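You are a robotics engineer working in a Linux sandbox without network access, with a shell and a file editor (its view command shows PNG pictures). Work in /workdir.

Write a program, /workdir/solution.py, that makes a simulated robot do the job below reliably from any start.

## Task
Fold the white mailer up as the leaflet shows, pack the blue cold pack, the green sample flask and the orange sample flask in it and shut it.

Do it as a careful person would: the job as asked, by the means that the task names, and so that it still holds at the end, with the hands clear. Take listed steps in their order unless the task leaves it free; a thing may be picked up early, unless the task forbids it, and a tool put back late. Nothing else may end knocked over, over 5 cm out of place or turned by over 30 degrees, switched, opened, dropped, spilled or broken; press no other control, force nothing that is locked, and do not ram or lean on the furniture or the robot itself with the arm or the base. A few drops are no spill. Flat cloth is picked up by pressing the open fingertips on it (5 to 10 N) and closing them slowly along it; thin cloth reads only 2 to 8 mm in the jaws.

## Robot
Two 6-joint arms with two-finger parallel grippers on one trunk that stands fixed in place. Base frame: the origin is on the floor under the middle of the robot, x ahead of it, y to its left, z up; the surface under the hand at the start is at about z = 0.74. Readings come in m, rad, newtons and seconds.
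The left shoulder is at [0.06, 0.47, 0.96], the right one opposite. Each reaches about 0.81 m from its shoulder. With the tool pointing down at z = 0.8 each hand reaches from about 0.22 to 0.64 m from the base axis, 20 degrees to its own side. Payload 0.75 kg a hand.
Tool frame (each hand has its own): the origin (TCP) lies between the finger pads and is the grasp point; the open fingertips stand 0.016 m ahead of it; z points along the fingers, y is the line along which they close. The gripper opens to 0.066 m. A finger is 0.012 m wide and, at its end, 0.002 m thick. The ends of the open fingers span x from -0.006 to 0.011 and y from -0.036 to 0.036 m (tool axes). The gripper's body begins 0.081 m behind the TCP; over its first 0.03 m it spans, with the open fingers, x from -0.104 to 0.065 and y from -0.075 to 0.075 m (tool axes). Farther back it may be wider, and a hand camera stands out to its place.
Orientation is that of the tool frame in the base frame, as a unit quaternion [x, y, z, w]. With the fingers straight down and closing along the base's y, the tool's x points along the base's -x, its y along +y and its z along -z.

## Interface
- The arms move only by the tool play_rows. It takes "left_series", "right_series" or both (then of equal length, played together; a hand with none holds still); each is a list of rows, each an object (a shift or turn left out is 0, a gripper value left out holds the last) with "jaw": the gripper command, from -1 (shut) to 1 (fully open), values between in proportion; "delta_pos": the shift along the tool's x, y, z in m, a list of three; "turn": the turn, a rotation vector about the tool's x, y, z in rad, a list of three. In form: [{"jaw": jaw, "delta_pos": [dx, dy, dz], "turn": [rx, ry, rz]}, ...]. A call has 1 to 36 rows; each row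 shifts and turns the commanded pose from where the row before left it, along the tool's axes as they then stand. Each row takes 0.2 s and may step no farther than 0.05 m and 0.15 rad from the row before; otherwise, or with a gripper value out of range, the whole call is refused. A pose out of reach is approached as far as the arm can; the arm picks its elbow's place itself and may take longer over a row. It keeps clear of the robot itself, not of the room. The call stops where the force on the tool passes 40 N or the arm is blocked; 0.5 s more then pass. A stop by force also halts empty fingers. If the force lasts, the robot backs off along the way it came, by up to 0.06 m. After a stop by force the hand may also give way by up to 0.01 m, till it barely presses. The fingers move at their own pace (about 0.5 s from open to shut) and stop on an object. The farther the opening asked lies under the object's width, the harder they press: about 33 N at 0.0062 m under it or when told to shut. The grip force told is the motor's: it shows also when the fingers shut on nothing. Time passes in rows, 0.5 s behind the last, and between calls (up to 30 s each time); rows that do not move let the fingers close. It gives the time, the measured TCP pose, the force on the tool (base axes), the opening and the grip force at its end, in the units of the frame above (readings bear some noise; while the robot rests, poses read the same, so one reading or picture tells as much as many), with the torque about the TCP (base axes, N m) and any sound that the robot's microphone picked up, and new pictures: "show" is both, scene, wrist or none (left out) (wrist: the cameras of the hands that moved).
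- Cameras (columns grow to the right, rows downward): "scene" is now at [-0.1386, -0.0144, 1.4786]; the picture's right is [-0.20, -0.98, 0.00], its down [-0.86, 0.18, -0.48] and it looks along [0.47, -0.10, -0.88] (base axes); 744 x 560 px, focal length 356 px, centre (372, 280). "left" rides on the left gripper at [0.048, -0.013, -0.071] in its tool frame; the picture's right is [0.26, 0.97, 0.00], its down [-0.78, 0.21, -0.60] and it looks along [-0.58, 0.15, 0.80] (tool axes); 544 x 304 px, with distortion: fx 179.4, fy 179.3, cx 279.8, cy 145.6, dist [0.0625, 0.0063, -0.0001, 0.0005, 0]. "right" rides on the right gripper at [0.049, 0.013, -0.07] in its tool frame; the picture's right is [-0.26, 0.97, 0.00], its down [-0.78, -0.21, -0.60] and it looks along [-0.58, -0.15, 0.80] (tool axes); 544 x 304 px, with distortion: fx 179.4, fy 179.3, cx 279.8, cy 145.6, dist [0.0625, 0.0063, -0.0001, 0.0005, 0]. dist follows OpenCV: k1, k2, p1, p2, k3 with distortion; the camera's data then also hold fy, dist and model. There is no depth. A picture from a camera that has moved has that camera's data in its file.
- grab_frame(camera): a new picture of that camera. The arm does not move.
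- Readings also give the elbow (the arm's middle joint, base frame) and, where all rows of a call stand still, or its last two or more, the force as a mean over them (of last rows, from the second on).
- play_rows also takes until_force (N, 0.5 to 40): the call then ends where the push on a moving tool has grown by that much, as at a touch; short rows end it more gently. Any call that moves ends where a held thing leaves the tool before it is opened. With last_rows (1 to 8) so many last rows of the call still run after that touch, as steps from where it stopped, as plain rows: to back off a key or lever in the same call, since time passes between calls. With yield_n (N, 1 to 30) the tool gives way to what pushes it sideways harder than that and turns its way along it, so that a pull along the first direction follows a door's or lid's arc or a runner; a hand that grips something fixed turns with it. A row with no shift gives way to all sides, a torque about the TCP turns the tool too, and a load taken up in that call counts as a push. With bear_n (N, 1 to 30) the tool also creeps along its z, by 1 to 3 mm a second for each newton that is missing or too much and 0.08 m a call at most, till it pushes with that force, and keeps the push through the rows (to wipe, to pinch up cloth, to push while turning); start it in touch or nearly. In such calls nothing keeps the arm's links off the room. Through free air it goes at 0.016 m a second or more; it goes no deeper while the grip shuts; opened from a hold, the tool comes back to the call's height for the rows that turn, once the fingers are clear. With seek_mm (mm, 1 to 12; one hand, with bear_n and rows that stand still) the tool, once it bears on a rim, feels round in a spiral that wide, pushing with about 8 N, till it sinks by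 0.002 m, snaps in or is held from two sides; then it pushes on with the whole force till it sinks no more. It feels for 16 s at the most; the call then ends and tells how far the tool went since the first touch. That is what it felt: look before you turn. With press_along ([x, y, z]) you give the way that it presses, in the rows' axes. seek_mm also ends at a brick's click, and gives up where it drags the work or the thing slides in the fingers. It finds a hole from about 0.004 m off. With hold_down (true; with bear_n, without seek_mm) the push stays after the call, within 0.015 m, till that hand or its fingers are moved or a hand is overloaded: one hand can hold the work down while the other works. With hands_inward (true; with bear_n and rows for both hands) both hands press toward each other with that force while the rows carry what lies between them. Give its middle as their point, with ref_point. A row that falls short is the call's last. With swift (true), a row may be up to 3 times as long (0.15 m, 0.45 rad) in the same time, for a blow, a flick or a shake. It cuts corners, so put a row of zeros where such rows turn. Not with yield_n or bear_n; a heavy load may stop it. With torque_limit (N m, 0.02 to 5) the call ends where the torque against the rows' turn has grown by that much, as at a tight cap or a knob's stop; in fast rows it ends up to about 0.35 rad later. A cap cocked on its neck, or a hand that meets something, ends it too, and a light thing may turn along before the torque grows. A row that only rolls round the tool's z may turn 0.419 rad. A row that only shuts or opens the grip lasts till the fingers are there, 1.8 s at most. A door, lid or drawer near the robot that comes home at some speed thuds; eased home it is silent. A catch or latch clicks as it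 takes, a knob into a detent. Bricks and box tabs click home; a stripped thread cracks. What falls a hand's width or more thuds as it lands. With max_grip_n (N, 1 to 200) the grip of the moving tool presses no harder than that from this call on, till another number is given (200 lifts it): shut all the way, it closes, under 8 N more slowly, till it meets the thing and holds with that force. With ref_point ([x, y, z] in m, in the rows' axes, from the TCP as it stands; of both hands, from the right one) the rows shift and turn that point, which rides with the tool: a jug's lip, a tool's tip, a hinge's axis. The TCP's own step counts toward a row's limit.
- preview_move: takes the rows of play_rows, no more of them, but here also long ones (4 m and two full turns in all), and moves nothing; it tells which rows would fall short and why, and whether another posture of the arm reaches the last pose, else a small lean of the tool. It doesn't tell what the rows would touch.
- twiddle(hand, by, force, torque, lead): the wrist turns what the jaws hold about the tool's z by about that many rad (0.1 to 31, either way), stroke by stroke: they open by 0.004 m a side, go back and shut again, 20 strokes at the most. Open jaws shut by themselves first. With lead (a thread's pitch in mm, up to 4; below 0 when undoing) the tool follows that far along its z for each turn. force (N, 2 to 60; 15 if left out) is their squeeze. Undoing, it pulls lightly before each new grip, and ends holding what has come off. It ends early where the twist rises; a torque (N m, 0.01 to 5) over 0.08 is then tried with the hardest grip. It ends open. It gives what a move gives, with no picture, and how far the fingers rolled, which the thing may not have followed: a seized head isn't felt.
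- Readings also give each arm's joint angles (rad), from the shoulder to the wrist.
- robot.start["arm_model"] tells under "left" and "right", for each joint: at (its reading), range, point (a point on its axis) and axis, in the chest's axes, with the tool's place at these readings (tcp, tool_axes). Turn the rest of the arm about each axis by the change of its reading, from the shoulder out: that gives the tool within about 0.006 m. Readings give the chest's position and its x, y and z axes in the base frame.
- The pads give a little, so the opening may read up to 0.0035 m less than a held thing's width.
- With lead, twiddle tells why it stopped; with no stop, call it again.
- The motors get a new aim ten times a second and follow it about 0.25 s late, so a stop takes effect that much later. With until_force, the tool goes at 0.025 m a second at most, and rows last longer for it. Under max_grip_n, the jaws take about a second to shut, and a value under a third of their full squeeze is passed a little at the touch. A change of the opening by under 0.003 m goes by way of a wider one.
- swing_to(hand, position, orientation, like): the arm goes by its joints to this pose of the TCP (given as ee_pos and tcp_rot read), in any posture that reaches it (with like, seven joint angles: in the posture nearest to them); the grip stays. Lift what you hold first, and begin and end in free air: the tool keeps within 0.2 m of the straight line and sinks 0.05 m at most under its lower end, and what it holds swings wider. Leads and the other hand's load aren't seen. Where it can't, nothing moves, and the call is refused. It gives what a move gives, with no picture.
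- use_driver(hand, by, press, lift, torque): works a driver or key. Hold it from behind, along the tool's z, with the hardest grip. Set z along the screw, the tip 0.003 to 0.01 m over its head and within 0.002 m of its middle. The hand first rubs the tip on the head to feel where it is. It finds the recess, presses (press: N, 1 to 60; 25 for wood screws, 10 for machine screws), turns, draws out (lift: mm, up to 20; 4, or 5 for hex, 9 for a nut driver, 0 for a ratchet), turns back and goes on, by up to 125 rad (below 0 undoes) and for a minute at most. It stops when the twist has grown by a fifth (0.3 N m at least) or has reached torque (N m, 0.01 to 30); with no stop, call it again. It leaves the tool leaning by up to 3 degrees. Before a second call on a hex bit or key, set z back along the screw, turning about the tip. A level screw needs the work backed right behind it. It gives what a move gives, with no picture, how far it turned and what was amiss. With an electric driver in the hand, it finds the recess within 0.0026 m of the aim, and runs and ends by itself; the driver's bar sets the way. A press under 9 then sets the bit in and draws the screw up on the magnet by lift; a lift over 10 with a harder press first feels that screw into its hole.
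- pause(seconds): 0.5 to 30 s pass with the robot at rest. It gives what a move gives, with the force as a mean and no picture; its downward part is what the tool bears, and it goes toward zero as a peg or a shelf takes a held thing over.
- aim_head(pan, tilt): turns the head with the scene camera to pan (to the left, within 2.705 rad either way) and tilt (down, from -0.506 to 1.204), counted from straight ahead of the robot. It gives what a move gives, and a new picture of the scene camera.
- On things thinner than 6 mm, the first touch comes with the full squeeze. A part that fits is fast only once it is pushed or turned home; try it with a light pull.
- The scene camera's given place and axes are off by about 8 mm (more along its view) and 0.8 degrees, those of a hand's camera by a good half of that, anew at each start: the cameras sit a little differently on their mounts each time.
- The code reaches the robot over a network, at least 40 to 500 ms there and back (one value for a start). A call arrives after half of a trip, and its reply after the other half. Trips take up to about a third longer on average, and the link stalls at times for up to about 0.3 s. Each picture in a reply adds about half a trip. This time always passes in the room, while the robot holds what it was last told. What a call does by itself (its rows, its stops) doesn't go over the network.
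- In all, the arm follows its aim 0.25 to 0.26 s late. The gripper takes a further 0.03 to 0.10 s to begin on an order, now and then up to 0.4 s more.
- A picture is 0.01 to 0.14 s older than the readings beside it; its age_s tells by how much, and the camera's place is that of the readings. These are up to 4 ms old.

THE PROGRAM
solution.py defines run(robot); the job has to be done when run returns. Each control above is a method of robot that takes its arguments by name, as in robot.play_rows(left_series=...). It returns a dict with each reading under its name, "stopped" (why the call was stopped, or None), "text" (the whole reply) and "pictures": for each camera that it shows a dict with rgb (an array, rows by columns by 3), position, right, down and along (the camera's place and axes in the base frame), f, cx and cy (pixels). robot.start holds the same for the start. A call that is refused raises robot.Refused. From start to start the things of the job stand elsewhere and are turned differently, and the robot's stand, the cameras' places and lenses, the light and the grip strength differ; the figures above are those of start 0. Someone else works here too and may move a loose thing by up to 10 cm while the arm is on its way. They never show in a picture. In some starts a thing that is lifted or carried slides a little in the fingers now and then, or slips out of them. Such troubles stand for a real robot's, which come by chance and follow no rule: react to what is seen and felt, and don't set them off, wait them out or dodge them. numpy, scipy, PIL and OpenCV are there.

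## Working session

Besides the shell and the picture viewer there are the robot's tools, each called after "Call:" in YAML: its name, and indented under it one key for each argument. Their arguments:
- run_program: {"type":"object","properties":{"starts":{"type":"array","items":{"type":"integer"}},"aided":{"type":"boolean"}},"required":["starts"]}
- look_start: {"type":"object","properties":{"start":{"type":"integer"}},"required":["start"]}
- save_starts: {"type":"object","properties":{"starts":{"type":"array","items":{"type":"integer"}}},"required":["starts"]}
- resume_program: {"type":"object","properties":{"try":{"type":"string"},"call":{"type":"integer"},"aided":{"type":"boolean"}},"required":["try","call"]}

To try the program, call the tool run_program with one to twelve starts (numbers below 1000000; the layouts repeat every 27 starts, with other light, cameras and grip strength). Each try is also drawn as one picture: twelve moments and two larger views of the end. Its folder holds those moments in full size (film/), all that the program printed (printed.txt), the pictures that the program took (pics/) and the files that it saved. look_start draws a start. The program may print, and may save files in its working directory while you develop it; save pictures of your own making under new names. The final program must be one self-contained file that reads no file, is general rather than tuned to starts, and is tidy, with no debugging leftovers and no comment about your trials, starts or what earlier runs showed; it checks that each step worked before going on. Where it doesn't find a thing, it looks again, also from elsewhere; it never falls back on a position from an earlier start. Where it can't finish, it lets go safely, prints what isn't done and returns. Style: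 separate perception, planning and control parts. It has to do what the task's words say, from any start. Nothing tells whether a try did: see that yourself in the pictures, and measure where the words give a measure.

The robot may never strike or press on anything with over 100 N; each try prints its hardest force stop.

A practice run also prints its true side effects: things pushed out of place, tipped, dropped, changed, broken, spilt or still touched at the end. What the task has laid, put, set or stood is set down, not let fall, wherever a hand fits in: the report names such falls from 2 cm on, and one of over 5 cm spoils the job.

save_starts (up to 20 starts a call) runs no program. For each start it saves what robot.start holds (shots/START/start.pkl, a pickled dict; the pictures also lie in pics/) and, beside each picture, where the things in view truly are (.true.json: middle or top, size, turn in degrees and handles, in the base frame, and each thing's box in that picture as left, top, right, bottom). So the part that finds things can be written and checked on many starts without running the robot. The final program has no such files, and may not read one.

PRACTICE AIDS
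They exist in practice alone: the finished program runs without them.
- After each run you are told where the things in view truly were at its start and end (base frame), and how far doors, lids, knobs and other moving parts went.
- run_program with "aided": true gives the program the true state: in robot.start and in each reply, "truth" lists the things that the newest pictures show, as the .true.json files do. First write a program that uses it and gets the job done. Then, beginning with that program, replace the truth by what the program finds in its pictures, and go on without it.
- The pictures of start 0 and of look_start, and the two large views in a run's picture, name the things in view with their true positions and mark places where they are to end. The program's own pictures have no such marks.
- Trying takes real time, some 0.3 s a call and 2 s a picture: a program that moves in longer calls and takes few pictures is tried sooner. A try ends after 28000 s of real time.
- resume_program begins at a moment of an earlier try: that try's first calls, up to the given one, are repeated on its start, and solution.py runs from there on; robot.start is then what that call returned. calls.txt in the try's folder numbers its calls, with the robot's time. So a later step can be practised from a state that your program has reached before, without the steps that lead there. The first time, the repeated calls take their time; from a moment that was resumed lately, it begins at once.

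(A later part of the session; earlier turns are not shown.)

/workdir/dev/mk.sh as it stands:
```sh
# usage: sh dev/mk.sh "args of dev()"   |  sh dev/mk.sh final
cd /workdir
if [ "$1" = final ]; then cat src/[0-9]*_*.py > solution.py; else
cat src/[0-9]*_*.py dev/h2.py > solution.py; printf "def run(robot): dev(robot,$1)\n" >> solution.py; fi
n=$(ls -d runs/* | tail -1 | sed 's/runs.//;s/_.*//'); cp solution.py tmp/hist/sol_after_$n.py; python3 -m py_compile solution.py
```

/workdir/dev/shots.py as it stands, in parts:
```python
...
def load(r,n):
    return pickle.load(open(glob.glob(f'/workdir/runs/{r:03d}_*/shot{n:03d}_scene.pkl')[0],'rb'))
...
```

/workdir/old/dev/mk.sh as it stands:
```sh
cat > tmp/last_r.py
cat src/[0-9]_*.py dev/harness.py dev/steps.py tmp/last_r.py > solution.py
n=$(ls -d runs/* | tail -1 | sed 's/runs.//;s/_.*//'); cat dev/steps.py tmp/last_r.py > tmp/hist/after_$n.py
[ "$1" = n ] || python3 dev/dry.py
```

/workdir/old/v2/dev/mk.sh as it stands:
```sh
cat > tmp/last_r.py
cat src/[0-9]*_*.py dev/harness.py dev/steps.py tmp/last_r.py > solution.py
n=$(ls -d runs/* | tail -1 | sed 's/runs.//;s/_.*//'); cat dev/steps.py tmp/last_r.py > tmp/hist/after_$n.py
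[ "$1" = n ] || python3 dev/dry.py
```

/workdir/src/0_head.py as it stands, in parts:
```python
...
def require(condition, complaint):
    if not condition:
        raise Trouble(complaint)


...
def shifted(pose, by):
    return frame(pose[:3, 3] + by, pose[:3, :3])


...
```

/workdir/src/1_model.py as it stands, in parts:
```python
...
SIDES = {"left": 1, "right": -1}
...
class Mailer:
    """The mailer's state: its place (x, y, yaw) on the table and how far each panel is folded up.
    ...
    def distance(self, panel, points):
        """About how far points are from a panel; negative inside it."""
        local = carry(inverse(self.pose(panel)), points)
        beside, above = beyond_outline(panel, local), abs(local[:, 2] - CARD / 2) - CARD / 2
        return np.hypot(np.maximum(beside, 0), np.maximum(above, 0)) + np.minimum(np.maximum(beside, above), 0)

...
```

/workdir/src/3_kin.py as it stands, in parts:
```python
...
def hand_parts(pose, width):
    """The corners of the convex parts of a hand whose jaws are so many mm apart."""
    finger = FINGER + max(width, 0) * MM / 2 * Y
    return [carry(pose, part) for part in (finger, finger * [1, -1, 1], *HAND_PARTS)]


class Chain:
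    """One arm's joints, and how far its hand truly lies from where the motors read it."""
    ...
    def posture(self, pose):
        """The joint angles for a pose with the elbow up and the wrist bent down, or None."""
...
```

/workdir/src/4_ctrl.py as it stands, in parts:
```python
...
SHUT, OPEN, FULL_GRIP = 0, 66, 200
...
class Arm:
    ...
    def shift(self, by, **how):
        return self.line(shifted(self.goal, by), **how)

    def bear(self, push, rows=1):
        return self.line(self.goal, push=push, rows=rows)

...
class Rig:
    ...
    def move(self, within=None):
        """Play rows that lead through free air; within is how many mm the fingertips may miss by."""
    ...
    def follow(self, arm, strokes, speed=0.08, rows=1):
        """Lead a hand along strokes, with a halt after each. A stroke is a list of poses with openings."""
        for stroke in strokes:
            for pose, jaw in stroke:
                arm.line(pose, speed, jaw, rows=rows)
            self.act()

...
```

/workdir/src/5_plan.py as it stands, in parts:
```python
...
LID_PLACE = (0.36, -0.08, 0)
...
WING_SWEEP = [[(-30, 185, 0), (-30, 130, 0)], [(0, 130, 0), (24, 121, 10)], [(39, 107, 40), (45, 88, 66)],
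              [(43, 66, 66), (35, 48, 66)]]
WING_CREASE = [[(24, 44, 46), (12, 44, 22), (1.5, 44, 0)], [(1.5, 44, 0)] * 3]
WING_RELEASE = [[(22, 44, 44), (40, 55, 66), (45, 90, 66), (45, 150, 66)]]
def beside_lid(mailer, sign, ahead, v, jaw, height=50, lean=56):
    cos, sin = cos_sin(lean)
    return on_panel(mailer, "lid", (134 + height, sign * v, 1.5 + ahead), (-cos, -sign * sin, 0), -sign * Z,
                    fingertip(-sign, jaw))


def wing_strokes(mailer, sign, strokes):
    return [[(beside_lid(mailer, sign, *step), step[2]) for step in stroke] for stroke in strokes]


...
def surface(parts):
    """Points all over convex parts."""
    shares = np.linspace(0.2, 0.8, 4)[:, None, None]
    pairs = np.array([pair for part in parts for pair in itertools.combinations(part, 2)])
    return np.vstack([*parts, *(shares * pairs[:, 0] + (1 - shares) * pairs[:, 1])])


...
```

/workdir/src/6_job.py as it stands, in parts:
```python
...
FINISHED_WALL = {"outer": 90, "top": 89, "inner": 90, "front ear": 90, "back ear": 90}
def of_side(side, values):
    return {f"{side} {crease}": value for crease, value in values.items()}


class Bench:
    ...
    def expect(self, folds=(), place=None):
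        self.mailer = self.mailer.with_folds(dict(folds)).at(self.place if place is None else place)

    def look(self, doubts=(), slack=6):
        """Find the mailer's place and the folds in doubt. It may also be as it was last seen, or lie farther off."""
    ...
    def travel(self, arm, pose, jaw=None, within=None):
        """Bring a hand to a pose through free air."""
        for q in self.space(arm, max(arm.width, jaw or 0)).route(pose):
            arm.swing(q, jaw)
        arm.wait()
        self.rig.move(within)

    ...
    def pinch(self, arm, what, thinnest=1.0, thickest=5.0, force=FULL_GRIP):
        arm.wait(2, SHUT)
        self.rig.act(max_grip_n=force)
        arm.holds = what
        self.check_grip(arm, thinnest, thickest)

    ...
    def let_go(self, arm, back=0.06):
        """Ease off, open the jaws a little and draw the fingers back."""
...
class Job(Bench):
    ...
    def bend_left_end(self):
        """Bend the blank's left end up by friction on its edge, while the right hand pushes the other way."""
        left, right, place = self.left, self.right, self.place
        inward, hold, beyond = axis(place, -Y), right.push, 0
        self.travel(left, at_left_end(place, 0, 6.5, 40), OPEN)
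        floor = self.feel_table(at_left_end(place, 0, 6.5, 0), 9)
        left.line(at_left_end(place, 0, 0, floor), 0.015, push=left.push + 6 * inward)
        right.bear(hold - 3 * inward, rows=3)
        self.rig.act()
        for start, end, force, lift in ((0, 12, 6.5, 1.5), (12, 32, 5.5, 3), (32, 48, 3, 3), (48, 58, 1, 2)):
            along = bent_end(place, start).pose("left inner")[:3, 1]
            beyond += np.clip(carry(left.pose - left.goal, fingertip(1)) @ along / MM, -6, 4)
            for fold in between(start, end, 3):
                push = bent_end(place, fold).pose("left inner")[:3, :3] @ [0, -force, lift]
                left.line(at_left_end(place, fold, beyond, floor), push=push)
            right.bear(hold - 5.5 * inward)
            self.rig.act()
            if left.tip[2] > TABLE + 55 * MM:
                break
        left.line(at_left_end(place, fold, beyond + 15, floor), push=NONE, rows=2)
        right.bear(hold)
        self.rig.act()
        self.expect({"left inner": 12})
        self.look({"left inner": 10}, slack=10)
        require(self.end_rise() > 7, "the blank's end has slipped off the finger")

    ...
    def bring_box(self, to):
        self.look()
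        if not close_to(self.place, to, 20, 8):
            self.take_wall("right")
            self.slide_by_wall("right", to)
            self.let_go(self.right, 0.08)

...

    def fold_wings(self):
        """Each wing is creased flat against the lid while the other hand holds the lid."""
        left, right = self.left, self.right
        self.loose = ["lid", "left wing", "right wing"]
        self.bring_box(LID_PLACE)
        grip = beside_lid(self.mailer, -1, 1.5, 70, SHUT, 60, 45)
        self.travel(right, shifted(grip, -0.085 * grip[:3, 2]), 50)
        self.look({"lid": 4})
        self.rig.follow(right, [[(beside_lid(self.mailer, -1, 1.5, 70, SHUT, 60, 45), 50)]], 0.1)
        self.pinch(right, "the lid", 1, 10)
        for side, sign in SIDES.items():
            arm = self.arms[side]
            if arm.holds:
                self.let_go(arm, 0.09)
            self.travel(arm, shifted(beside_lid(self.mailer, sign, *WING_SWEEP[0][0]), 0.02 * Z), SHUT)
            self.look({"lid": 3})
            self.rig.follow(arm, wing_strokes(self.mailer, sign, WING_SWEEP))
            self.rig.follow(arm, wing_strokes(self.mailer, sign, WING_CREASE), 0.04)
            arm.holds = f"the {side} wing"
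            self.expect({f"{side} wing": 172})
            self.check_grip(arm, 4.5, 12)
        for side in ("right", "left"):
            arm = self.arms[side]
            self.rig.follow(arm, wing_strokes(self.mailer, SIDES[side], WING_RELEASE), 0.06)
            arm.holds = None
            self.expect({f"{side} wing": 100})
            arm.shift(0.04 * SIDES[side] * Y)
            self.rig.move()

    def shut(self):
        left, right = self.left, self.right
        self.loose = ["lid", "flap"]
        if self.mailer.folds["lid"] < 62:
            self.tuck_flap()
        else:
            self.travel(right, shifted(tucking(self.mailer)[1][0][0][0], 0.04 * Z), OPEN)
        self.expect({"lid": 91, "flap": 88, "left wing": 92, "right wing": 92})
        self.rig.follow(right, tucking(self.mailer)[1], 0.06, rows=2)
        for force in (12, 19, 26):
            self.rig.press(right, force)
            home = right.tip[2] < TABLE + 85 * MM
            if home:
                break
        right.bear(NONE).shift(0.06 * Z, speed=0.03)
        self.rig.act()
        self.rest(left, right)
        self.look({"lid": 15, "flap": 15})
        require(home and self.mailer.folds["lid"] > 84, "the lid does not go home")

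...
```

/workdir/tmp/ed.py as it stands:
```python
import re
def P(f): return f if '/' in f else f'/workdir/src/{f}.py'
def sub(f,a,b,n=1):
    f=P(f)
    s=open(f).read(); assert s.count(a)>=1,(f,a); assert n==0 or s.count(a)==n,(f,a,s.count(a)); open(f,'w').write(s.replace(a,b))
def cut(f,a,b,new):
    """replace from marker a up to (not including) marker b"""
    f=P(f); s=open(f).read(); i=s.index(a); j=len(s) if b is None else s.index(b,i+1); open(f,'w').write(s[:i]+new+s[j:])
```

```bash
cd /workdir && cat > tmp/q.py <<'E'
import glob,pickle
exec(''.join(open(f).read() for f in sorted(glob.glob('/workdir/src/[0-9]*_*.py'))))
S=pickle.load(open('/workdir/shots/0/start.pkl','rb'))
m=Mailer(LID_PLACE,{**of_side('left',FINISHED_WALL),**of_side('right',FINISHED_WALL),'front':84,'back':86.5,'lid':-7,'left wing':93,'right wing':93})
for side,sign in SIDES.items():
    ch=Chain(S,side)
    for v,h,lean in ((50,100,45),(45,104,45),(55,104,35),(60,104,30),(45,104,35),(55,108,40),(50,120,50)):
        g=beside_lid(m,sign,1.5,v,0,h,lean); out=[]
        for jaw in (0,50):
            out.append(round(m.distance(side+' wing',surface(hand_parts(g,jaw))).min()*1e3))
        q=ch.posture(g); q2=ch.posture(shifted(g,-0.085*g[:3,2])); q3=ch.posture(shifted(g,-0.1*g[:3,2]))
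        d=min(m.distance(p,surface(hand_parts(shifted(g,-0.085*g[:3,2]),0))).min() for p in ('flap','lid'))
        print(side,v,h,lean,out,round(d*1e3),None if q is None else q.round(2),None if q2 is None else q2.round(2),q3 is not None)
E
python3 tmp/q.py; awk '/step 10/,/step 11/' runs/113_start*/log.txt | cut -c1-170 | head -45
```

```text
left 50 100 45 [4, 11] 30 [ 0.71  0.74  1.07  0.81  1.03 -1.12] [ 0.6   0.58  1.16  0.8   1.15 -1.14] True
left 45 104 45 [10, 16] 25 [ 0.71  0.76  1.04  0.8   1.04 -1.09] [ 0.61  0.59  1.13  0.79  1.16 -1.12] True
left 55 104 35 [10, 15] 25 [ 0.74  0.81  0.85  0.59  1.22 -0.91] [ 0.65  0.69  0.85  0.59  1.37 -0.91] True
left 60 104 30 [7, 13] 25 [ 0.75  0.86  0.72  0.51  1.33 -0.84] [ 0.67  0.78  0.64  0.51  1.51 -0.82] True
left 45 104 35 [14, 21] 16 [ 0.75  0.85  0.77  0.58  1.24 -0.88] [ 0.67  0.72  0.79  0.59  1.38 -0.89] True
left 55 108 40 [10, 16] 31 [ 0.72  0.76  0.96  0.69  1.13 -1.  ] [ 0.62  0.62  1.01  0.69  1.26 -1.01] True
left 50 120 50 [16, 23] 38 [ 0.69  0.71  1.12  0.91  1.   -1.19] [ 0.57  0.54  1.22  0.9   1.12 -1.22] True
right 50 100 45 [4, 11] 30 [ 0.43  0.45  1.6   0.91  1.07 -1.51] [ 0.3   0.34  1.56  0.85  1.26 -1.48] True
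right 45 104 45 [10, 16] 25 [ 0.44  0.45  1.58  0.91  1.08 -1.49] [ 0.31  0.34  1.54  0.84  1.27 -1.46] True
right 55 104 35 [10, 15] 25 [ 0.48  0.46  1.48  0.69  1.15 -1.31] [ 0.37  0.36  1.39  0.65  1.35 -1.28] True
right 60 104 30 [7, 13] 25 [ 0.5   0.47  1.43  0.59  1.2  -1.23] [ 0.4   0.39  1.31  0.56  1.41 -1.2 ] True
right 45 104 35 [14, 21] 16 [ 0.5   0.47  1.46  0.68  1.14 -1.29] [ 0.39  0.38  1.37  0.65  1.35 -1.26] True
right 55 108 40 [10, 16] 31 [ 0.45  0.44  1.53  0.79  1.12 -1.4 ] [ 0.33  0.34  1.47  0.74  1.32 -1.36] True
right 50 120 50 [16, 23] 38 [ 0.41  0.43  1.61  1.    1.1  -1.57] [ 0.26  0.32  1.58  0.93  1.28 -1.53] True
```

```bash
cd /workdir && python3 - <<'E'
import sys; sys.path.insert(0,'tmp')
from ed import *
cut('6_job','    def fold_wings(self):','    def shut(self):','''    def fold_wings(self):
        """Each wing is creased while the other hand holds the lid."""
        self.loose = ["lid", "left wing", "right wing"]
        self.bring_box(LID_PLACE)
        for arm, other in itertools.permutations(self.arms.values()):
            if self.mailer.folds[f"{arm.hand} wing"] < 80:
                self.take_lid(other)
                if arm.holds:
                    self.let_go(arm, 0.09)
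                self.crease_wing(arm)
        for arm in self.arms.values():
            if arm.holds:
                self.let_go(arm, 0.09)

    def take_lid(self, arm):
        grip = lid_grip(self.mailer, arm.hand)
        self.travel(arm, shifted(grip, -0.085 * grip[:3, 2]), 50)
        self.look({"lid": 4})
        self.rig.follow(arm, [[(lid_grip(self.mailer, arm.hand), 50)]], 0.1)
        self.pinch(arm, "the lid", 1, 10)

    def crease_wing(self, arm):
        """Sweep a wing round and pinch it flat against the lid, from where it springs back to a right angle."""
        sign, wing = SIDES[arm.hand], f"{arm.hand} wing"
        self.travel(arm, shifted(beside_lid(self.mailer, sign, *WING_SWEEP[0][0]), 0.02 * Z), SHUT)
        self.look({"lid": 3})
        self.rig.follow(arm, wing_strokes(self.mailer, sign, WING_SWEEP))
        self.rig.follow(arm, wing_strokes(self.mailer, sign, WING_CREASE), 0.04)
        require(4.5 < arm.width < 12, f"the {wing} has slipped off the finger")
        self.rig.follow(arm, wing_strokes(self.mailer, sign, WING_RELEASE), 0.06)
        self.expect({wing: 94})
        arm.shift(0.04 * sign * Y)
        self.rig.move()
        self.look({"lid": 3, wing: 12})
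        require(self.mailer.folds[wing] > 80, f"the {wing} has sprung back")

''')
sub('5_plan','''def wing_strokes(mailer''','''def lid_grip(mailer, side):
    """A pinch on the upright lid. The left one passes above the left wing, which is folded first."""
    v, height, lean = {"left": (42, 102, 43), "right": (70, 60, 45)}[side]
    return beside_lid(mailer, SIDES[side], 1.5, v, SHUT, height, lean)


def wing_strokes(mailer''')
E
grep -n "HANDS =" src/*.py; python3 dev/dry.py 13 | tail -8; sh dev/mk.sh "watch=('fold_wings',)"
```

```text
src/0_head.py:17:HANDS = ("left", "right")
I drag the blue cold pack left (415 115 11.0) (380 -20 11.0)
S ck#224 t378 real 4 step 8: pack the green sample flask
I drag the green sample flask right (508 -24 -65.0) (380 -20 -65.0)
S ck#239 t420 real 5 step 9: pack the orange sample flask
S ck#254 t458 real 5 step 10: fold the lid's wings
T #264 TROUBLE fold_wings>crease_wing: the left wing has slipped off the finger
T FAILED fold the lid's wings gave up
FAILED fold the lid's wings gave up
```

Call:
run_program:
  starts: [64,72]
  aided: true

```text
start 64: the program ran to its end; ended at 692 s after 450 calls; force stops 0; side effects: none; picture: runs/117_start64/film.png
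truly, at the start (base frame, m): white mailer middle [0.267, -0.203, 0.741], turned -111.0 degrees; blue cold pack middle [0.404, 0.1, 0.748], turned -4.0 degrees; white mailer inside top [0.271, -0.205, 0.743], turned -111.0 degrees; green sample flask middle [0.524, -0.016, 0.749], turned -99.0 degrees; orange sample flask middle [0.52, -0.485, 0.749], turned -129.0 degrees; white mailer right back ear middle [0.314, -0.346, 0.741], turned to 0.0 degrees (shut 90.0, open 0.0); white mailer right lid wing middle [0.406, -0.375, 0.741], turned to 0.0 degrees (shut 90.0, open 0.0); white mailer back wall middle [0.357, -0.238, 0.741], turned to -0.0 degrees (shut 90.0, open 0.0); white mailer lid middle [0.446, -0.272, 0.741], turned to -0.0 degrees (shut 90.0, open 0.0); white mailer left inner wall middle [0.343, -0.005, 0.741], turned to 0.0 degrees (shut 90.0, open 0.0); white mailer right outer wall middle [0.22, -0.326, 0.741], turned to -0.0 degrees (shut 90.0, open 0.0); white mailer left wall top middle [0.328, -0.043, 0.741], turned to 0.0 degrees (shut 90.0, open 0.0); white mailer right wall top middle [0.205, -0.364, 0.741], turned to 0.0 degrees (shut 90.0, open 0.0); white mailer left outer wall middle [0.314, -0.081, 0.741], turned to -0.0 degrees (shut 90.0, open 0.0); white mailer right inner wall middle [0.191, -0.401, 0.741], turned to 0.0 degrees (shut 90.0, open 0.0); white mailer tuck flap middle [0.531, -0.305, 0.741], turned to -0.0 degrees (shut 90.0, open 0.0)
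truly, at the end (base frame, m): white mailer middle [0.356, -0.083, 0.741], turned -92.0 degrees; blue cold pack middle [0.355, -0.115, 0.751], turned -3.0 degrees; green sample flask middle [0.357, -0.052, 0.752], turned -2.0 degrees; yellow cream spout middle [0.291, 0.262, 0.76], turned -55.0 degrees; white mailer left wall top middle [0.359, 0.007, 0.816], turned to 92.1 degrees (shut 90.0, open 0.0); white mailer left inner wall middle [0.359, 0.003, 0.779], turned to 87.3 degrees (shut 90.0, open 0.0); milk tank middle [0.515, 0.245, 0.782], turned -90.0 degrees; orange float middle [0.325, 0.415, 0.75], turned -90.0 degrees; white mailer right wall top middle [0.352, -0.173, 0.817], turned to 89.7 degrees (shut 90.0, open 0.0); brass bowl nut middle [0.215, 0.4, 0.746], turned 180.0 degrees; white mailer lid middle [0.359, -0.083, 0.814], turned to 94.1 degrees (shut 90.0, open 0.0); white mailer right outer wall middle [0.352, -0.176, 0.779], turned to 89.6 degrees (shut 90.0, open 0.0); white mailer right inner wall middle [0.352, -0.169, 0.78], turned to 89.7 degrees (shut 90.0, open 0.0); white mailer right lid wing middle [0.358, -0.163, 0.786], turned to 94.0 degrees (shut 90.0, open 0.0); blue float chamber middle [0.47, 0.415, 0.758], turned -90.0 degrees; white mailer front wall middle [0.293, -0.08, 0.779], turned to 84.5 degrees (shut 90.0, open 0.0)
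truly, parts that move: white mailer right back ear turns from 90 (shut) to 0 (open) degrees: 0 at the start, -70.3 to 154.8 on the way, 89.5 at the end; white mailer right lid wing turns from 90 (shut) to 0 (open) degrees: 0 at the start, -9.3 to 172 on the way, 94 at the end; white mailer back wall turns from 90 (shut) to 0 (open) degrees: -0 at the start, -0.9 to 160.6 on the way, 88.2 at the end; white mailer lid turns from 90 (shut) to 0 (open) degrees: -0 at the start, -25 to 94.1 on the way, 94.1 at the end; white mailer left inner wall turns from 90 (shut) to 0 (open) degrees: 0 at the start, 0 to 110.1 on the way, 87.3 at the end; white mailer right outer wall turns from 90 (shut) to 0 (open) degrees: -0 at the start, -0.1 to 90.3 on the way, 89.6 at the end; white mailer left wall top turns from 90 (shut) to 0 (open) degrees: 0 at the start, -0.8 to 98.2 on the way, 92.1 at the end; white mailer right wall top turns from 90 (shut) to 0 (open) degrees: 0 at the start, -0.2 to 95.7 on the way, 89.7 at the end

start 72: the program ran to its end; ended at 855 s after 447 calls; force stops 0; side effects: none; picture: runs/117_start72/film.png
truly, at the start (base frame, m): white mailer middle [0.295, -0.201, 0.741], turned -80.0 degrees; blue cold pack middle [0.383, 0.081, 0.748], turned -4.0 degrees; white mailer inside top [0.299, -0.2, 0.743], turned -80.0 degrees; green sample flask middle [0.537, 0.043, 0.749], turned -108.0 degrees; orange sample flask middle [0.467, -0.375, 0.749], turned -78.0 degrees; white mailer left inner wall middle [0.257, 0.008, 0.741], turned to 0.0 degrees (shut 90.0, open 0.0); white mailer left wall top middle [0.265, -0.032, 0.741], turned to 0.0 degrees (shut 90.0, open 0.0); white mailer left back ear middle [0.368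, -0.069, 0.741], turned to 0.0 degrees (shut 90.0, open 0.0); white mailer left outer wall middle [0.272, -0.072, 0.741], turned to -0.0 degrees (shut 90.0, open 0.0); white mailer left lid wing middle [0.464, -0.059, 0.741], turned to 0.0 degrees (shut 90.0, open 0.0); white mailer right outer wall middle [0.319, -0.33, 0.741], turned to -0.0 degrees (shut 90.0, open 0.0); white mailer right wall top middle [0.326, -0.37, 0.741], turned to 0.0 degrees (shut 90.0, open 0.0); white mailer right inner wall middle [0.333, -0.41, 0.741], turned to 0.0 degrees (shut 90.0, open 0.0); white mailer right back ear middle [0.41, -0.298, 0.741], turned to 0.0 degrees (shut 90.0, open 0.0); white mailer right front ear middle [0.222, -0.332, 0.741], turned to -0.0 degrees (shut 90.0, open 0.0); yellow cream spout middle [0.291, 0.262, 0.76], turned -55.0 degrees
truly, at the end (base frame, m): white mailer middle [0.362, -0.082, 0.741], turned -90.0 degrees; green sample flask middle [0.374, -0.051, 0.752], turned -1.0 degrees; yellow cream spout middle [0.291, 0.262, 0.76], turned -55.0 degrees; white mailer left wall top middle [0.363, 0.009, 0.816], turned to 91.7 degrees (shut 90.0, open 0.0); white mailer left outer wall middle [0.363, 0.012, 0.779], turned to 89.6 degrees (shut 90.0, open 0.0); white mailer left inner wall middle [0.363, 0.005, 0.779], turned to 87.8 degrees (shut 90.0, open 0.0); milk tank middle [0.515, 0.245, 0.782], turned -90.0 degrees; orange float middle [0.325, 0.415, 0.75], turned -90.0 degrees; white mailer right wall top middle [0.362, -0.172, 0.817], turned to 89.9 degrees (shut 90.0, open 0.0); brass bowl nut middle [0.215, 0.4, 0.746], turned 180.0 degrees; white mailer lid middle [0.363, -0.082, 0.814], turned to 91.3 degrees (shut 90.0, open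 0.0); white mailer right outer wall middle [0.362, -0.175, 0.779], turned to 89.6 degrees (shut 90.0, open 0.0); white mailer right inner wall middle [0.362, -0.168, 0.78], turned to 89.6 degrees (shut 90.0, open 0.0); white mailer right lid wing middle [0.363, -0.16, 0.786], turned to 96.6 degrees (shut 90.0, open 0.0); white mailer front wall middle [0.3, -0.081, 0.779], turned to 84.4 degrees (shut 90.0, open 0.0); white mailer tuck flap middle [0.306, -0.081, 0.778], turned to 88.3 degrees (shut 90.0, open 0.0)
truly, parts that move: white mailer left inner wall turns from 90 (shut) to 0 (open) degrees: 0 at the start, 0 to 110.2 on the way, 87.8 at the end; white mailer left wall top turns from 90 (shut) to 0 (open) degrees: 0 at the start, -0.4 to 97.6 on the way, 91.7 at the end; white mailer left back ear turns from 90 (shut) to 0 (open) degrees: 0 at the start, -73.6 to 140.2 on the way, 89.5 at the end; white mailer left outer wall turns from 90 (shut) to 0 (open) degrees: -0 at the start, -2.4 to 90.4 on the way, 89.6 at the end; white mailer left lid wing turns from 90 (shut) to 0 (open) degrees: 0 at the start, -9.7 to 172 on the way, 96.7 at the end; white mailer right outer wall turns from 90 (shut) to 0 (open) degrees: -0 at the start, -1.7 to 90.3 on the way, 89.6 at the end; white mailer right wall top turns from 90 (shut) to 0 (open) degrees: 0 at the start, -0.2 to 96.3 on the way, 89.9 at the end; white mailer right inner wall turns from 90 (shut) to 0 (open) degrees: 0 at the start, -0.1 to 110.2 on the way, 89.6 at the end
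```

```bash
cd /workdir; for s in 64 72; do echo == $s; grep "^T" runs/117_start$s/log.txt | cut -c1-150; awk '/step 10/,/step 11/' runs/117_start$s/log.txt | sed 's/fold_wings>//' | cut -c1-210 | sed -E 's/ (F|B|LFe|RFe|LBe|RBe|Lo|Lt|Li|Ro|Rt|Ri)=[0-9-]+//g'; done
```

```text
== 64
S ck#383 t582 real 447 step 10: fold the lid's wings
L #384 t582 bring_box (361 -85 -0.3) err (2 -1 0.1) mis 0.042 0.042 0.042 0.042 0.042 |
  route take_lid>travel right legs 3 lack 0 ends [26, 39] 0.1s
 #385 take_lid>travel R21 [79 -130 195] e[-2 1 0] F[-8 -2 0] w50.2 (358 -85 -0.2) lid=-7
L #386 t588 take_lid (361 -85 -0.4) err (3 -1 -0.2) lid=-6/-7 mis 0.026 0.026 |
 #387 take_lid R5 [75 -70 136] e[1 1 0] F[-7 -4 2] w50.2 (358 -85 -0.2) lid=-7
 #388 take_lid>pinch R2 [76 -70 137] e[2 1 1] F[-2 -2 3] w1.9 (359 -84 -0.5) lid=-6
 #389 crease_wing>travel L13 [102 185 137] e[-1 1 -4] F[-8 3 3] w0.0 (359 -84 -0.5) lid=-6
L #390 t595 crease_wing (362 -84 -0.4) err (3 -1 0.1) lid=-5/-6 mis 0.027 0.027 |
 #391 crease_wing L6 [100 128 118] e[-4 -2 -3] F[-10 7 2] w0.0 (359 -84 -0.5) lid=-6
 #392 crease_wing L4 [64 124 125] e[5 5 -4] F[11 -4 -4] w10.1 (358 -84 0.7) lid=-5 Lw=28
 #393 crease_wing L3 [70 88 126] e[0 2 -2] F[-10 8 3] w65.8 (355 -85 1.6) lid=-6 Lw=86
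 #394 crease_wing L4 [75 47 122] e[-1 1 -4] F[-12 10 2] w65.7 (356 -84 0.8) lid=-6 Lw=142
 #395 crease_wing L3 [69 41 122] e[-4 -1 -4] F[-8 8 2] w7.9 (359 -82 -0.6) lid=-5 Lw=172
 #396 crease_wing L3 [69 41 122] e[-4 -1 -4] F[-9 8 1] w7.4 (359 -82 -0.6) lid=-5 Lw=172
 #397 crease_wing L11 [63 147 125] e[1 -1 -3] F[9 -6 -4] w66.0 (360 -82 -0.2) lid=-5 Lw=94
 #398 crease_wing L2 [64 185 126] e[2 -3 -2] F[8 -5 -6] w66.0 (359 -82 -0.3) lid=-5 Lw=94
L #399 t609 crease_wing (362 -83 -0.3) err (3 -0 -0.0) lid=-5/-5 Lw=94/94 mis 0.024 0.101 |
 #400 take_lid>travel L5 [83 100 238] e[-5 0 -1] F[-12 9 -3] w50.0 (360 -83 -0.5) lid=-5 Lw=94
L #401 t611 take_lid (362 -83 -0.2) err (2 -0 0.3) lid=-5/-5 mis 0.028 0.028 |
 #402 take_lid L5 [77 42 174] e[-1 0 -4] F[-12 11 -1] w50.0 (360 -83 -0.5) lid=-5 Lw=94
 #403 take_lid>pinch L2 [79 41 174] e[1 -1 -4] F[-9 8 -1] w1.7 (360 -83 -0.5) lid=-5 Lw=94
 #404 let_go R5 [85 -136 196] e[1 0 -3] F[0 1 -5] w26.6 (360 -82 -0.6) lid=-5 Lw=94
  route crease_wing>travel right legs 2 lack 0 ends [32, 37] 0.0s
 #405 crease_wing>travel R5 [105 -184 141] e[1 1 -1] F[1 0 3] w0.1 (360 -82 -0.5) lid=-5 Lw=94
L #406 t618 crease_wing (363 -83 -0.6) err (2 -1 -0.1) lid=-4/-5 mis 0.022 0.022 |
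 #407 crease_wing R6 [100 -129 123] e[-2 2 1] F[-8 -3 3] w0.1 (360 -83 -0.5) lid=-5 Lw=94
 #408 crease_wing R4 [62 -125 127] e[5 -4 -1] F[10 -1 -4] w9.9 (358 -82 -1.1) lid=-5 Lw=94 Rw=28
 #409 crease_wing R3 [68 -90 129] e[0 -1 1] F[-8 -5 2] w66.0 (356 -80 -2.2) lid=-6 Lw=94 Rw=83
 #410 crease_wing R4 [75 -51 126] e[-1 -2 0] F[-8 -5 2] w66.0 (356 -81 -1.6) lid=-6 Lw=94 Rw=138
 #411 crease_wing R3 [70 -43 126] e[0 1 0] F[0 -3 3] w7.2 (361 -83 -0.3) lid=-5 Lw=94 Rw=172
 #412 crease_wing R3 [70 -44 126] e[0 1 0] F[5 -1 1] w7.2 (361 -83 -0.5) lid=-5 Lw=94 Rw=172
 #413 crease_wing R11 [61 -148 128] e[1 3 0] F[8 2 -6] w66.0 (361 -83 -0.5) lid=-5 Lw=94 Rw=94
 #414 crease_wing R2 [60 -188 127] e[0 2 -1] F[5 0 -4] w66.0 (361 -83 -0.5) lid=-5 Lw=94 Rw=94
L #415 t632 crease_wing (364 -84 -0.7) err (3 -1 -0.2) lid=-4/-5 Rw=92/94 mis 0.025 0.1 |
 #416 let_go L6 [89 104 239] e[2 1 -4] F[13 -10 1] w26.7 (361 -82 -0.3) lid=-6 Lw=94 Rw=94
S ck#417 t635 real 516 step 11: tuck the flap in and shut the lid
== 72
S ck#379 t716 real 524 step 10: fold the lid's wings
L #380 t716 bring_box (362 -84 0.7) err (4 -1 0.1) mis 0.024 0.024 | lid=-9
  route take_lid>travel right legs 3 lack 0 ends [28, 39] 0.1s
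 #381 take_lid>travel R23 [87 -131 199] e[3 0 4] F[2 1 4] w50.2 (358 -83 0.6) lid=-9
L #382 t723 take_lid (362 -83 0.5) err (4 -1 -0.1) lid=-6/-9 mis 0.008 0.008 |
 #383 take_lid R5 [74 -69 136] e[-2 2 0] F[-8 -3 1] w50.2 (358 -83 0.6) lid=-9
 #384 take_lid>pinch R2 [75 -69 136] e[0 2 0] F[-8 -4 3] w1.9 (358 -83 1.2) lid=-9
 #385 crease_wing>travel L13 [107 183 140] e[-1 0 -1] F[-10 3 3] w0.0 (359 -83 1.5) lid=-9
L #386 t732 crease_wing (363 -83 1.2) err (4 -0 -0.3) lid=-6/-9 mis 0.009 0.009 |
 #387 crease_wing L6 [103 128 120] e[-3 -1 -1] F[-10 6 2] w0.0 (359 -82 1.6) lid=-9
 #388 crease_wing L4 [64 126 125] e[5 6 -4] F[11 -4 -4] w9.6 (359 -83 1.9) lid=-9 Lw=24
 #389 crease_wing L3 [71 91 125] e[2 4 -3] F[-10 9 3] w65.8 (357 -84 3.2) lid=-9 Lw=78
 #390 crease_wing L4 [74 48 122] e[-2 1 -4] F[-10 10 2] w65.9 (358 -83 2.4) lid=-9 Lw=142
 #391 crease_wing L3 [66 41 123] e[-4 -1 -3] F[-2 3 3] w7.2 (363 -80 0.6) lid=-8 Lw=172
 #392 crease_wing L3 [66 41 123] e[-4 -2 -3] F[-3 4 4] w7.2 (363 -81 0.8) lid=-8 Lw=172
 #393 crease_wing L11 [61 147 125] e[2 -1 -3] F[10 -7 -4] w65.8 (363 -81 0.7) lid=-8 Lw=97
 #394 crease_wing L2 [61 187 127] e[2 -1 -1] F[10 -5 -4] w65.8 (363 -81 0.7) lid=-8 Lw=97
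L #395 t750 crease_wing (367 -81 0.8) err (4 -0 0.1) lid=-5/-8 Lw=94/97 mis 0.008 0.051 |
 #396 take_lid>travel L5 [85 98 236] e[-5 -2 -3] F[-12 9 -2] w49.9 (363 -81 0.9) lid=-8 Lw=97
L #397 t753 take_lid (367 -81 0.8) err (4 -0 -0.1) lid=-4/-8 mis 0.008 0.008 |
 #398 take_lid L5 [81 42 176] e[1 0 -2] F[-12 12 0] w49.9 (363 -81 0.8) lid=-8 Lw=97
 #399 take_lid>pinch L2 [78 41 177] e[1 -2 -1] F[5 -3 4] w2.1 (365 -81 0.1) lid=-8 Lw=97
 #400 let_go R6 [75 -136 196] e[-3 -1 -3] F[-1 1 -6] w26.9 (366 -81 0.4) lid=-8 Lw=97
  route crease_wing>travel right legs 2 lack 0 ends [30, 37] 0.0s
 #401 crease_wing>travel R5 [99 -186 145] e[-3 -2 3] F[1 0 4] w0.1 (366 -82 0.5) lid=-8 Lw=97
L #402 t763 crease_wing (369 -82 0.2) err (3 -1 -0.2) lid=-4/-8 mis 0.009 0.009 |
 #403 crease_wing R6 [101 -128 121] e[-2 3 -1] F[-9 -3 3] w0.1 (366 -82 0.5) lid=-8 Lw=97
 #404 crease_wing R4 [59 -124 129] e[3 -2 1] F[10 0 -6] w9.9 (365 -81 -0.1) lid=-7 Lw=97 Rw=29
 #405 crease_wing R3 [68 -90 126] e[-2 -2 -2] F[-9 -7 3] w66.1 (361 -80 -1.8) lid=-8 Lw=97 Rw=82
 #406 crease_wing R4 [74 -50 124] e[-2 -2 -2] F[-8 -5 2] w66.1 (363 -80 -1.5) lid=-8 Lw=97 Rw=142
 #407 crease_wing R3 [66 -44 124] e[-3 2 -2] F[-6 -6 2] w7.1 (368 -82 1.2) lid=-7 Lw=97 Rw=172
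 #408 crease_wing R3 [66 -44 124] e[-3 2 -2] F[-6 -4 2] w7.1 (368 -82 0.9) lid=-7 Lw=97 Rw=172
 #409 crease_wing R11 [57 -150 127] e[0 1 -1] F[9 2 -5] w65.9 (369 -82 0.8) lid=-7 Lw=97 Rw=97
 #410 crease_wing R2 [57 -189 128] e[0 2 0] F[9 2 -5] w65.9 (369 -82 0.8) lid=-7 Lw=97 Rw=97
L #411 t780 crease_wing (372 -82 0.8) err (3 -0 -0.0) lid=-3/-7 Rw=95/97 mis 0.008 0.084 |
 #412 let_go L6 [86 104 239] e[2 0 -4] F[13 -10 0] w26.5 (369 -82 1.0) lid=-7 Lw=97 Rw=97
S ck#413 t786 real 605 step 11: tuck the flap in and shut the lid
```

```bash
cd /workdir && python3 - <<'E'
import sys; sys.path.insert(0,'tmp')
from ed import *
sub('6_job','right.bear(hold - 3 * inward, rows=3)','right.bear(hold - 5.5 * inward, rows=3)')
sub('6_job','''            right.bear(hold - 5.5 * inward)
''','')
E
sh dev/mk.sh ""
```

```text
(no output)
```

Call:
run_program:
  starts: [2000,2001,2002,2003,2004,2005,2006,2007,2008,2009,2010,2011]
  aided: true

```text
start 2000: the program ran to its end; ended at 709 s after 463 calls; force stops 0; side effects: sep tank was pushed out of place; picture: runs/118_start2000/film.png
truly, at the start (base frame, m): white mailer middle [0.281, -0.218, 0.741], turned -87.0 degrees; blue cold pack middle [0.355, 0.085, 0.748], turned -21.0 degrees; white mailer inside top [0.285, -0.218, 0.743], turned -87.0 degrees; green sample flask middle [0.485, 0.019, 0.749], turned -100.0 degrees; orange sample flask middle [0.426, -0.479, 0.749], turned -119.0 degrees; white mailer left inner wall middle [0.27, -0.006, 0.741], turned to 0.0 degrees (shut 90.0, open 0.0); white mailer left wall top middle [0.272, -0.046, 0.741], turned to 0.0 degrees (shut 90.0, open 0.0); white mailer left outer wall middle [0.274, -0.087, 0.741], turned to -0.0 degrees (shut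 90.0, open 0.0); white mailer left back ear middle [0.37, -0.096, 0.741], turned to 0.0 degrees (shut 90.0, open 0.0); white mailer right back ear middle [0.382, -0.329, 0.741], turned to 0.0 degrees (shut 90.0, open 0.0); white mailer right wall top middle [0.29, -0.389, 0.741], turned to 0.0 degrees (shut 90.0, open 0.0); white mailer right outer wall middle [0.288, -0.349, 0.741], turned to -0.0 degrees (shut 90.0, open 0.0); white mailer right inner wall middle [0.293, -0.43, 0.741], turned to 0.0 degrees (shut 90.0, open 0.0); white mailer left lid wing middle [0.466, -0.098, 0.741], turned to 0.0 degrees (shut 90.0, open 0.0); white mailer right lid wing middle [0.478, -0.317, 0.741], turned to 0.0 degrees (shut 90.0, open 0.0); white mailer back wall middle [0.378, -0.213, 0.741], turned to -0.0 degrees (shut 90.0, open 0.0)
truly, at the end (base frame, m): white mailer middle [0.348, -0.087, 0.741], turned -93.0 degrees; green sample flask middle [0.354, -0.058, 0.752], turned -3.0 degrees; yellow cream spout middle [0.291, 0.262, 0.76], turned -55.0 degrees; white mailer left wall top middle [0.352, 0.003, 0.816], turned to 91.3 degrees (shut 90.0, open 0.0); white mailer left inner wall middle [0.352, -0.001, 0.779], turned to 88.1 degrees (shut 90.0, open 0.0); white mailer right wall top middle [0.344, -0.177, 0.817], turned to 89.1 degrees (shut 90.0, open 0.0); orange float middle [0.325, 0.415, 0.75], turned -90.0 degrees; brass bowl nut middle [0.215, 0.4, 0.746], turned -180.0 degrees; white mailer right outer wall middle [0.344, -0.18, 0.779], turned to 89.6 degrees (shut 90.0, open 0.0); white mailer lid middle [0.353, -0.087, 0.814], turned to 94.7 degrees (shut 90.0, open 0.0); milk tank middle [0.548, 0.323, 0.782], turned -57.0 degrees; white mailer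 right inner wall middle [0.344, -0.173, 0.78], turned to 90.3 degrees (shut 90.0, open 0.0); white mailer right lid wing middle [0.351, -0.167, 0.786], turned to 93.5 degrees (shut 90.0, open 0.0); white mailer tuck flap middle [0.294, -0.085, 0.778], turned to 84.5 degrees (shut 90.0, open 0.0); white mailer front wall middle [0.286, -0.084, 0.779], turned to 84.4 degrees (shut 90.0, open 0.0); blue float chamber middle [0.462, 0.428, 0.758], turned -88.0 degrees
truly, parts that move: white mailer left inner wall turns from 90 (shut) to 0 (open) degrees: 0 at the start, -0.2 to 110.3 on the way, 88.1 at the end; white mailer left wall top turns from 90 (shut) to 0 (open) degrees: 0 at the start, -0.5 to 97.8 on the way, 91.3 at the end; white mailer left outer wall turns from 90 (shut) to 0 (open) degrees: -0 at the start, -0.4 to 90.4 on the way, 89.6 at the end; white mailer left back ear turns from 90 (shut) to 0 (open) degrees: 0 at the start, -72.9 to 135.3 on the way, 89.5 at the end; white mailer right back ear turns from 90 (shut) to 0 (open) degrees: 0 at the start, -72.9 to 157.1 on the way, 89.5 at the end; white mailer right wall top turns from 90 (shut) to 0 (open) degrees: 0 at the start, -0.2 to 95.9 on the way, 89.1 at the end; white mailer right outer wall turns from 90 (shut) to 0 (open) degrees: -0 at the start, -0.7 to 90.3 on the way, 89.6 at the end; white mailer right inner wall turns from 90 (shut) to 0 (open) degrees: 0 at the start, -0.2 to 111.3 on the way, 90.3 at the end

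start 2001: the program ran to its end; ended at 713 s after 465 calls; force stops 0; side effects: none; picture: runs/118_start2001/film.png
truly, at the start (base frame, m): white mailer middle [0.251, -0.166, 0.741], turned -104.0 degrees; blue cold pack middle [0.414, 0.066, 0.748], turned -27.0 degrees; white mailer inside top [0.255, -0.167, 0.743], turned -104.0 degrees; green sample flask middle [0.525, 0.015, 0.749], turned -95.0 degrees; orange sample flask middle [0.567, -0.419, 0.749], turned -91.0 degrees; white mailer left wall top middle [0.293, 0.0, 0.741], turned to 0.0 degrees (shut 90.0, open 0.0); white mailer left outer wall middle [0.283, -0.039, 0.741], turned to 0.0 degrees (shut 90.0, open 0.0); white mailer left inner wall middle [0.303, 0.039, 0.741], turned to 0.0 degrees (shut 90.0, open 0.0); white mailer left back ear middle [0.372, -0.077, 0.741], turned to 0.0 degrees (shut 90.0, open 0.0); white mailer right lid wing middle [0.41, -0.32, 0.741], turned to 0.0 degrees (shut 90.0, open 0.0); white mailer back wall middle [0.345, -0.19, 0.741], turned to -0.0 degrees (shut 90.0, open 0.0); white mailer left lid wing middle [0.463, -0.106, 0.741], turned to 0.0 degrees (shut 90.0, open 0.0); white mailer right back ear middle [0.315, -0.303, 0.741], turned to 0.0 degrees (shut 90.0, open 0.0); white mailer right inner wall middle [0.199, -0.372, 0.741], turned to 0.0 degrees (shut 90.0, open 0.0); white mailer lid middle [0.437, -0.213, 0.741], turned to -0.0 degrees (shut 90.0, open 0.0); white mailer right wall top middle [0.209, -0.333, 0.741], turned to 0.0 degrees (shut 90.0, open 0.0)
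truly, at the end (base frame, m): white mailer middle [0.351, -0.085, 0.741], turned -91.0 degrees; green sample flask middle [0.354, -0.051, 0.752], turned 4.0 degrees; yellow cream spout middle [0.291, 0.262, 0.76], turned -55.0 degrees; white mailer left wall top middle [0.353, 0.005, 0.816], turned to 92.0 degrees (shut 90.0, open 0.0); white mailer left outer wall middle [0.353, 0.009, 0.779], turned to 89.6 degrees (shut 90.0, open 0.0); white mailer left inner wall middle [0.353, 0.002, 0.779], turned to 87.4 degrees (shut 90.0, open 0.0); milk tank middle [0.515, 0.245, 0.782], turned -90.0 degrees; white mailer right wall top middle [0.35, -0.175, 0.816], turned to 90.6 degrees (shut 90.0, open 0.0); orange float middle [0.325, 0.415, 0.75], turned -90.0 degrees; brass bowl nut middle [0.215, 0.4, 0.746], turned -180.0 degrees; white mailer lid middle [0.353, -0.085, 0.814], turned to 92.6 degrees (shut 90.0, open 0.0); white mailer right outer wall middle [0.35, -0.178, 0.779], turned to 89.6 degrees (shut 90.0, open 0.0); white mailer right inner wall middle [0.35, -0.171, 0.779], turned to 88.8 degrees (shut 90.0, open 0.0); white mailer right lid wing middle [0.354, -0.165, 0.786], turned to 93.7 degrees (shut 90.0, open 0.0); blue float chamber middle [0.47, 0.415, 0.758], turned -90.0 degrees; white mailer tuck flap middle [0.296, -0.084, 0.778], turned to 86.8 degrees (shut 90.0, open 0.0)
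truly, parts that move: white mailer left wall top turns from 90 (shut) to 0 (open) degrees: 0 at the start, -0.4 to 97 on the way, 92 at the end; white mailer left outer wall turns from 90 (shut) to 0 (open) degrees: 0 at the start, -1.6 to 90.3 on the way, 89.6 at the end; white mailer left inner wall turns from 90 (shut) to 0 (open) degrees: 0 at the start, 0 to 109.6 on the way, 87.4 at the end; white mailer left back ear turns from 90 (shut) to 0 (open) degrees: 0 at the start, -67.2 to 141.1 on the way, 89.5 at the end; white mailer right lid wing turns from 90 (shut) to 0 (open) degrees: 0 at the start, -8.1 to 172 on the way, 93.7 at the end; white mailer back wall turns from 90 (shut) to 0 (open) degrees: -0 at the start, -1 to 159.8 on the way, 89.7 at the end; white mailer left lid wing turns from 90 (shut) to 0 (open) degrees: 0 at the start, -5.5 to 172 on the way, 93.9 at the end; white mailer right back ear turns from 90 (shut) to 0 (open) degrees: 0 at the start, -67.2 to 154 on the way, 89.5 at the end

start 2002: the program ran to its end; ended at 768 s after 450 calls; force stops 0; side effects: none; picture: runs/118_start2002/film.png
truly, at the start (base frame, m): white mailer middle [0.281, -0.23, 0.741], turned -76.0 degrees; blue cold pack middle [0.406, 0.099, 0.748], turned -18.0 degrees; white mailer inside top [0.285, -0.229, 0.743], turned -76.0 degrees; green sample flask middle [0.523, 0.026, 0.749], turned -53.0 degrees; orange sample flask middle [0.431, -0.425, 0.749], turned -99.0 degrees; white mailer left inner wall middle [0.231, -0.024, 0.741], turned to 0.0 degrees (shut 90.0, open 0.0); white mailer left wall top middle [0.24, -0.063, 0.741], turned to 0.0 degrees (shut 90.0, open 0.0); white mailer left outer wall middle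 [0.25, -0.103, 0.741], turned to -0.0 degrees (shut 90.0, open 0.0); white mailer left back ear middle [0.346, -0.094, 0.741], turned to 0.0 degrees (shut 90.0, open 0.0); white mailer left lid wing middle [0.441, -0.077, 0.741], turned to 0.0 degrees (shut 90.0, open 0.0); white mailer right inner wall middle [0.332, -0.436, 0.741], turned to 0.0 degrees (shut 90.0, open 0.0); white mailer right wall top middle [0.322, -0.397, 0.741], turned to 0.0 degrees (shut 90.0, open 0.0); white mailer right back ear middle [0.401, -0.32, 0.741], turned to 0.0 degrees (shut 90.0, open 0.0); white mailer right outer wall middle [0.312, -0.357, 0.741], turned to -0.0 degrees (shut 90.0, open 0.0); white mailer back wall middle [0.375, -0.207, 0.741], turned to -0.0 degrees (shut 90.0, open 0.0); white mailer right lid wing middle [0.493, -0.291, 0.741], turned to 0.0 degrees (shut 90.0, open 0.0)
truly, at the end (base frame, m): white mailer middle [0.352, -0.084, 0.741], turned -91.0 degrees; green sample flask middle [0.349, -0.053, 0.752], turned 0.0 degrees; orange sample flask middle [0.359, -0.106, 0.769], turned -1.0 degrees; yellow cream spout middle [0.291, 0.262, 0.76], turned -55.0 degrees; white mailer left wall top middle [0.354, 0.006, 0.816], turned to 91.7 degrees (shut 90.0, open 0.0); white mailer left outer wall middle [0.354, 0.009, 0.779], turned to 89.6 degrees (shut 90.0, open 0.0); white mailer left inner wall middle [0.354, 0.002, 0.779], turned to 87.8 degrees (shut 90.0, open 0.0); milk tank middle [0.515, 0.245, 0.782], turned -90.0 degrees; white mailer right wall top middle [0.351, -0.174, 0.817], turned to 90.3 degrees (shut 90.0, open 0.0); orange float middle [0.325, 0.415, 0.75], turned -90.0 degrees; brass bowl nut middle [0.215, 0.4, 0.746], turned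 180.0 degrees; white mailer lid middle [0.356, -0.084, 0.814], turned to 93.9 degrees (shut 90.0, open 0.0); white mailer right outer wall middle [0.35, -0.178, 0.779], turned to 89.6 degrees (shut 90.0, open 0.0); white mailer right inner wall middle [0.351, -0.171, 0.78], turned to 89.1 degrees (shut 90.0, open 0.0); white mailer right lid wing middle [0.356, -0.164, 0.786], turned to 94.6 degrees (shut 90.0, open 0.0); blue float chamber middle [0.47, 0.415, 0.758], turned -90.0 degrees
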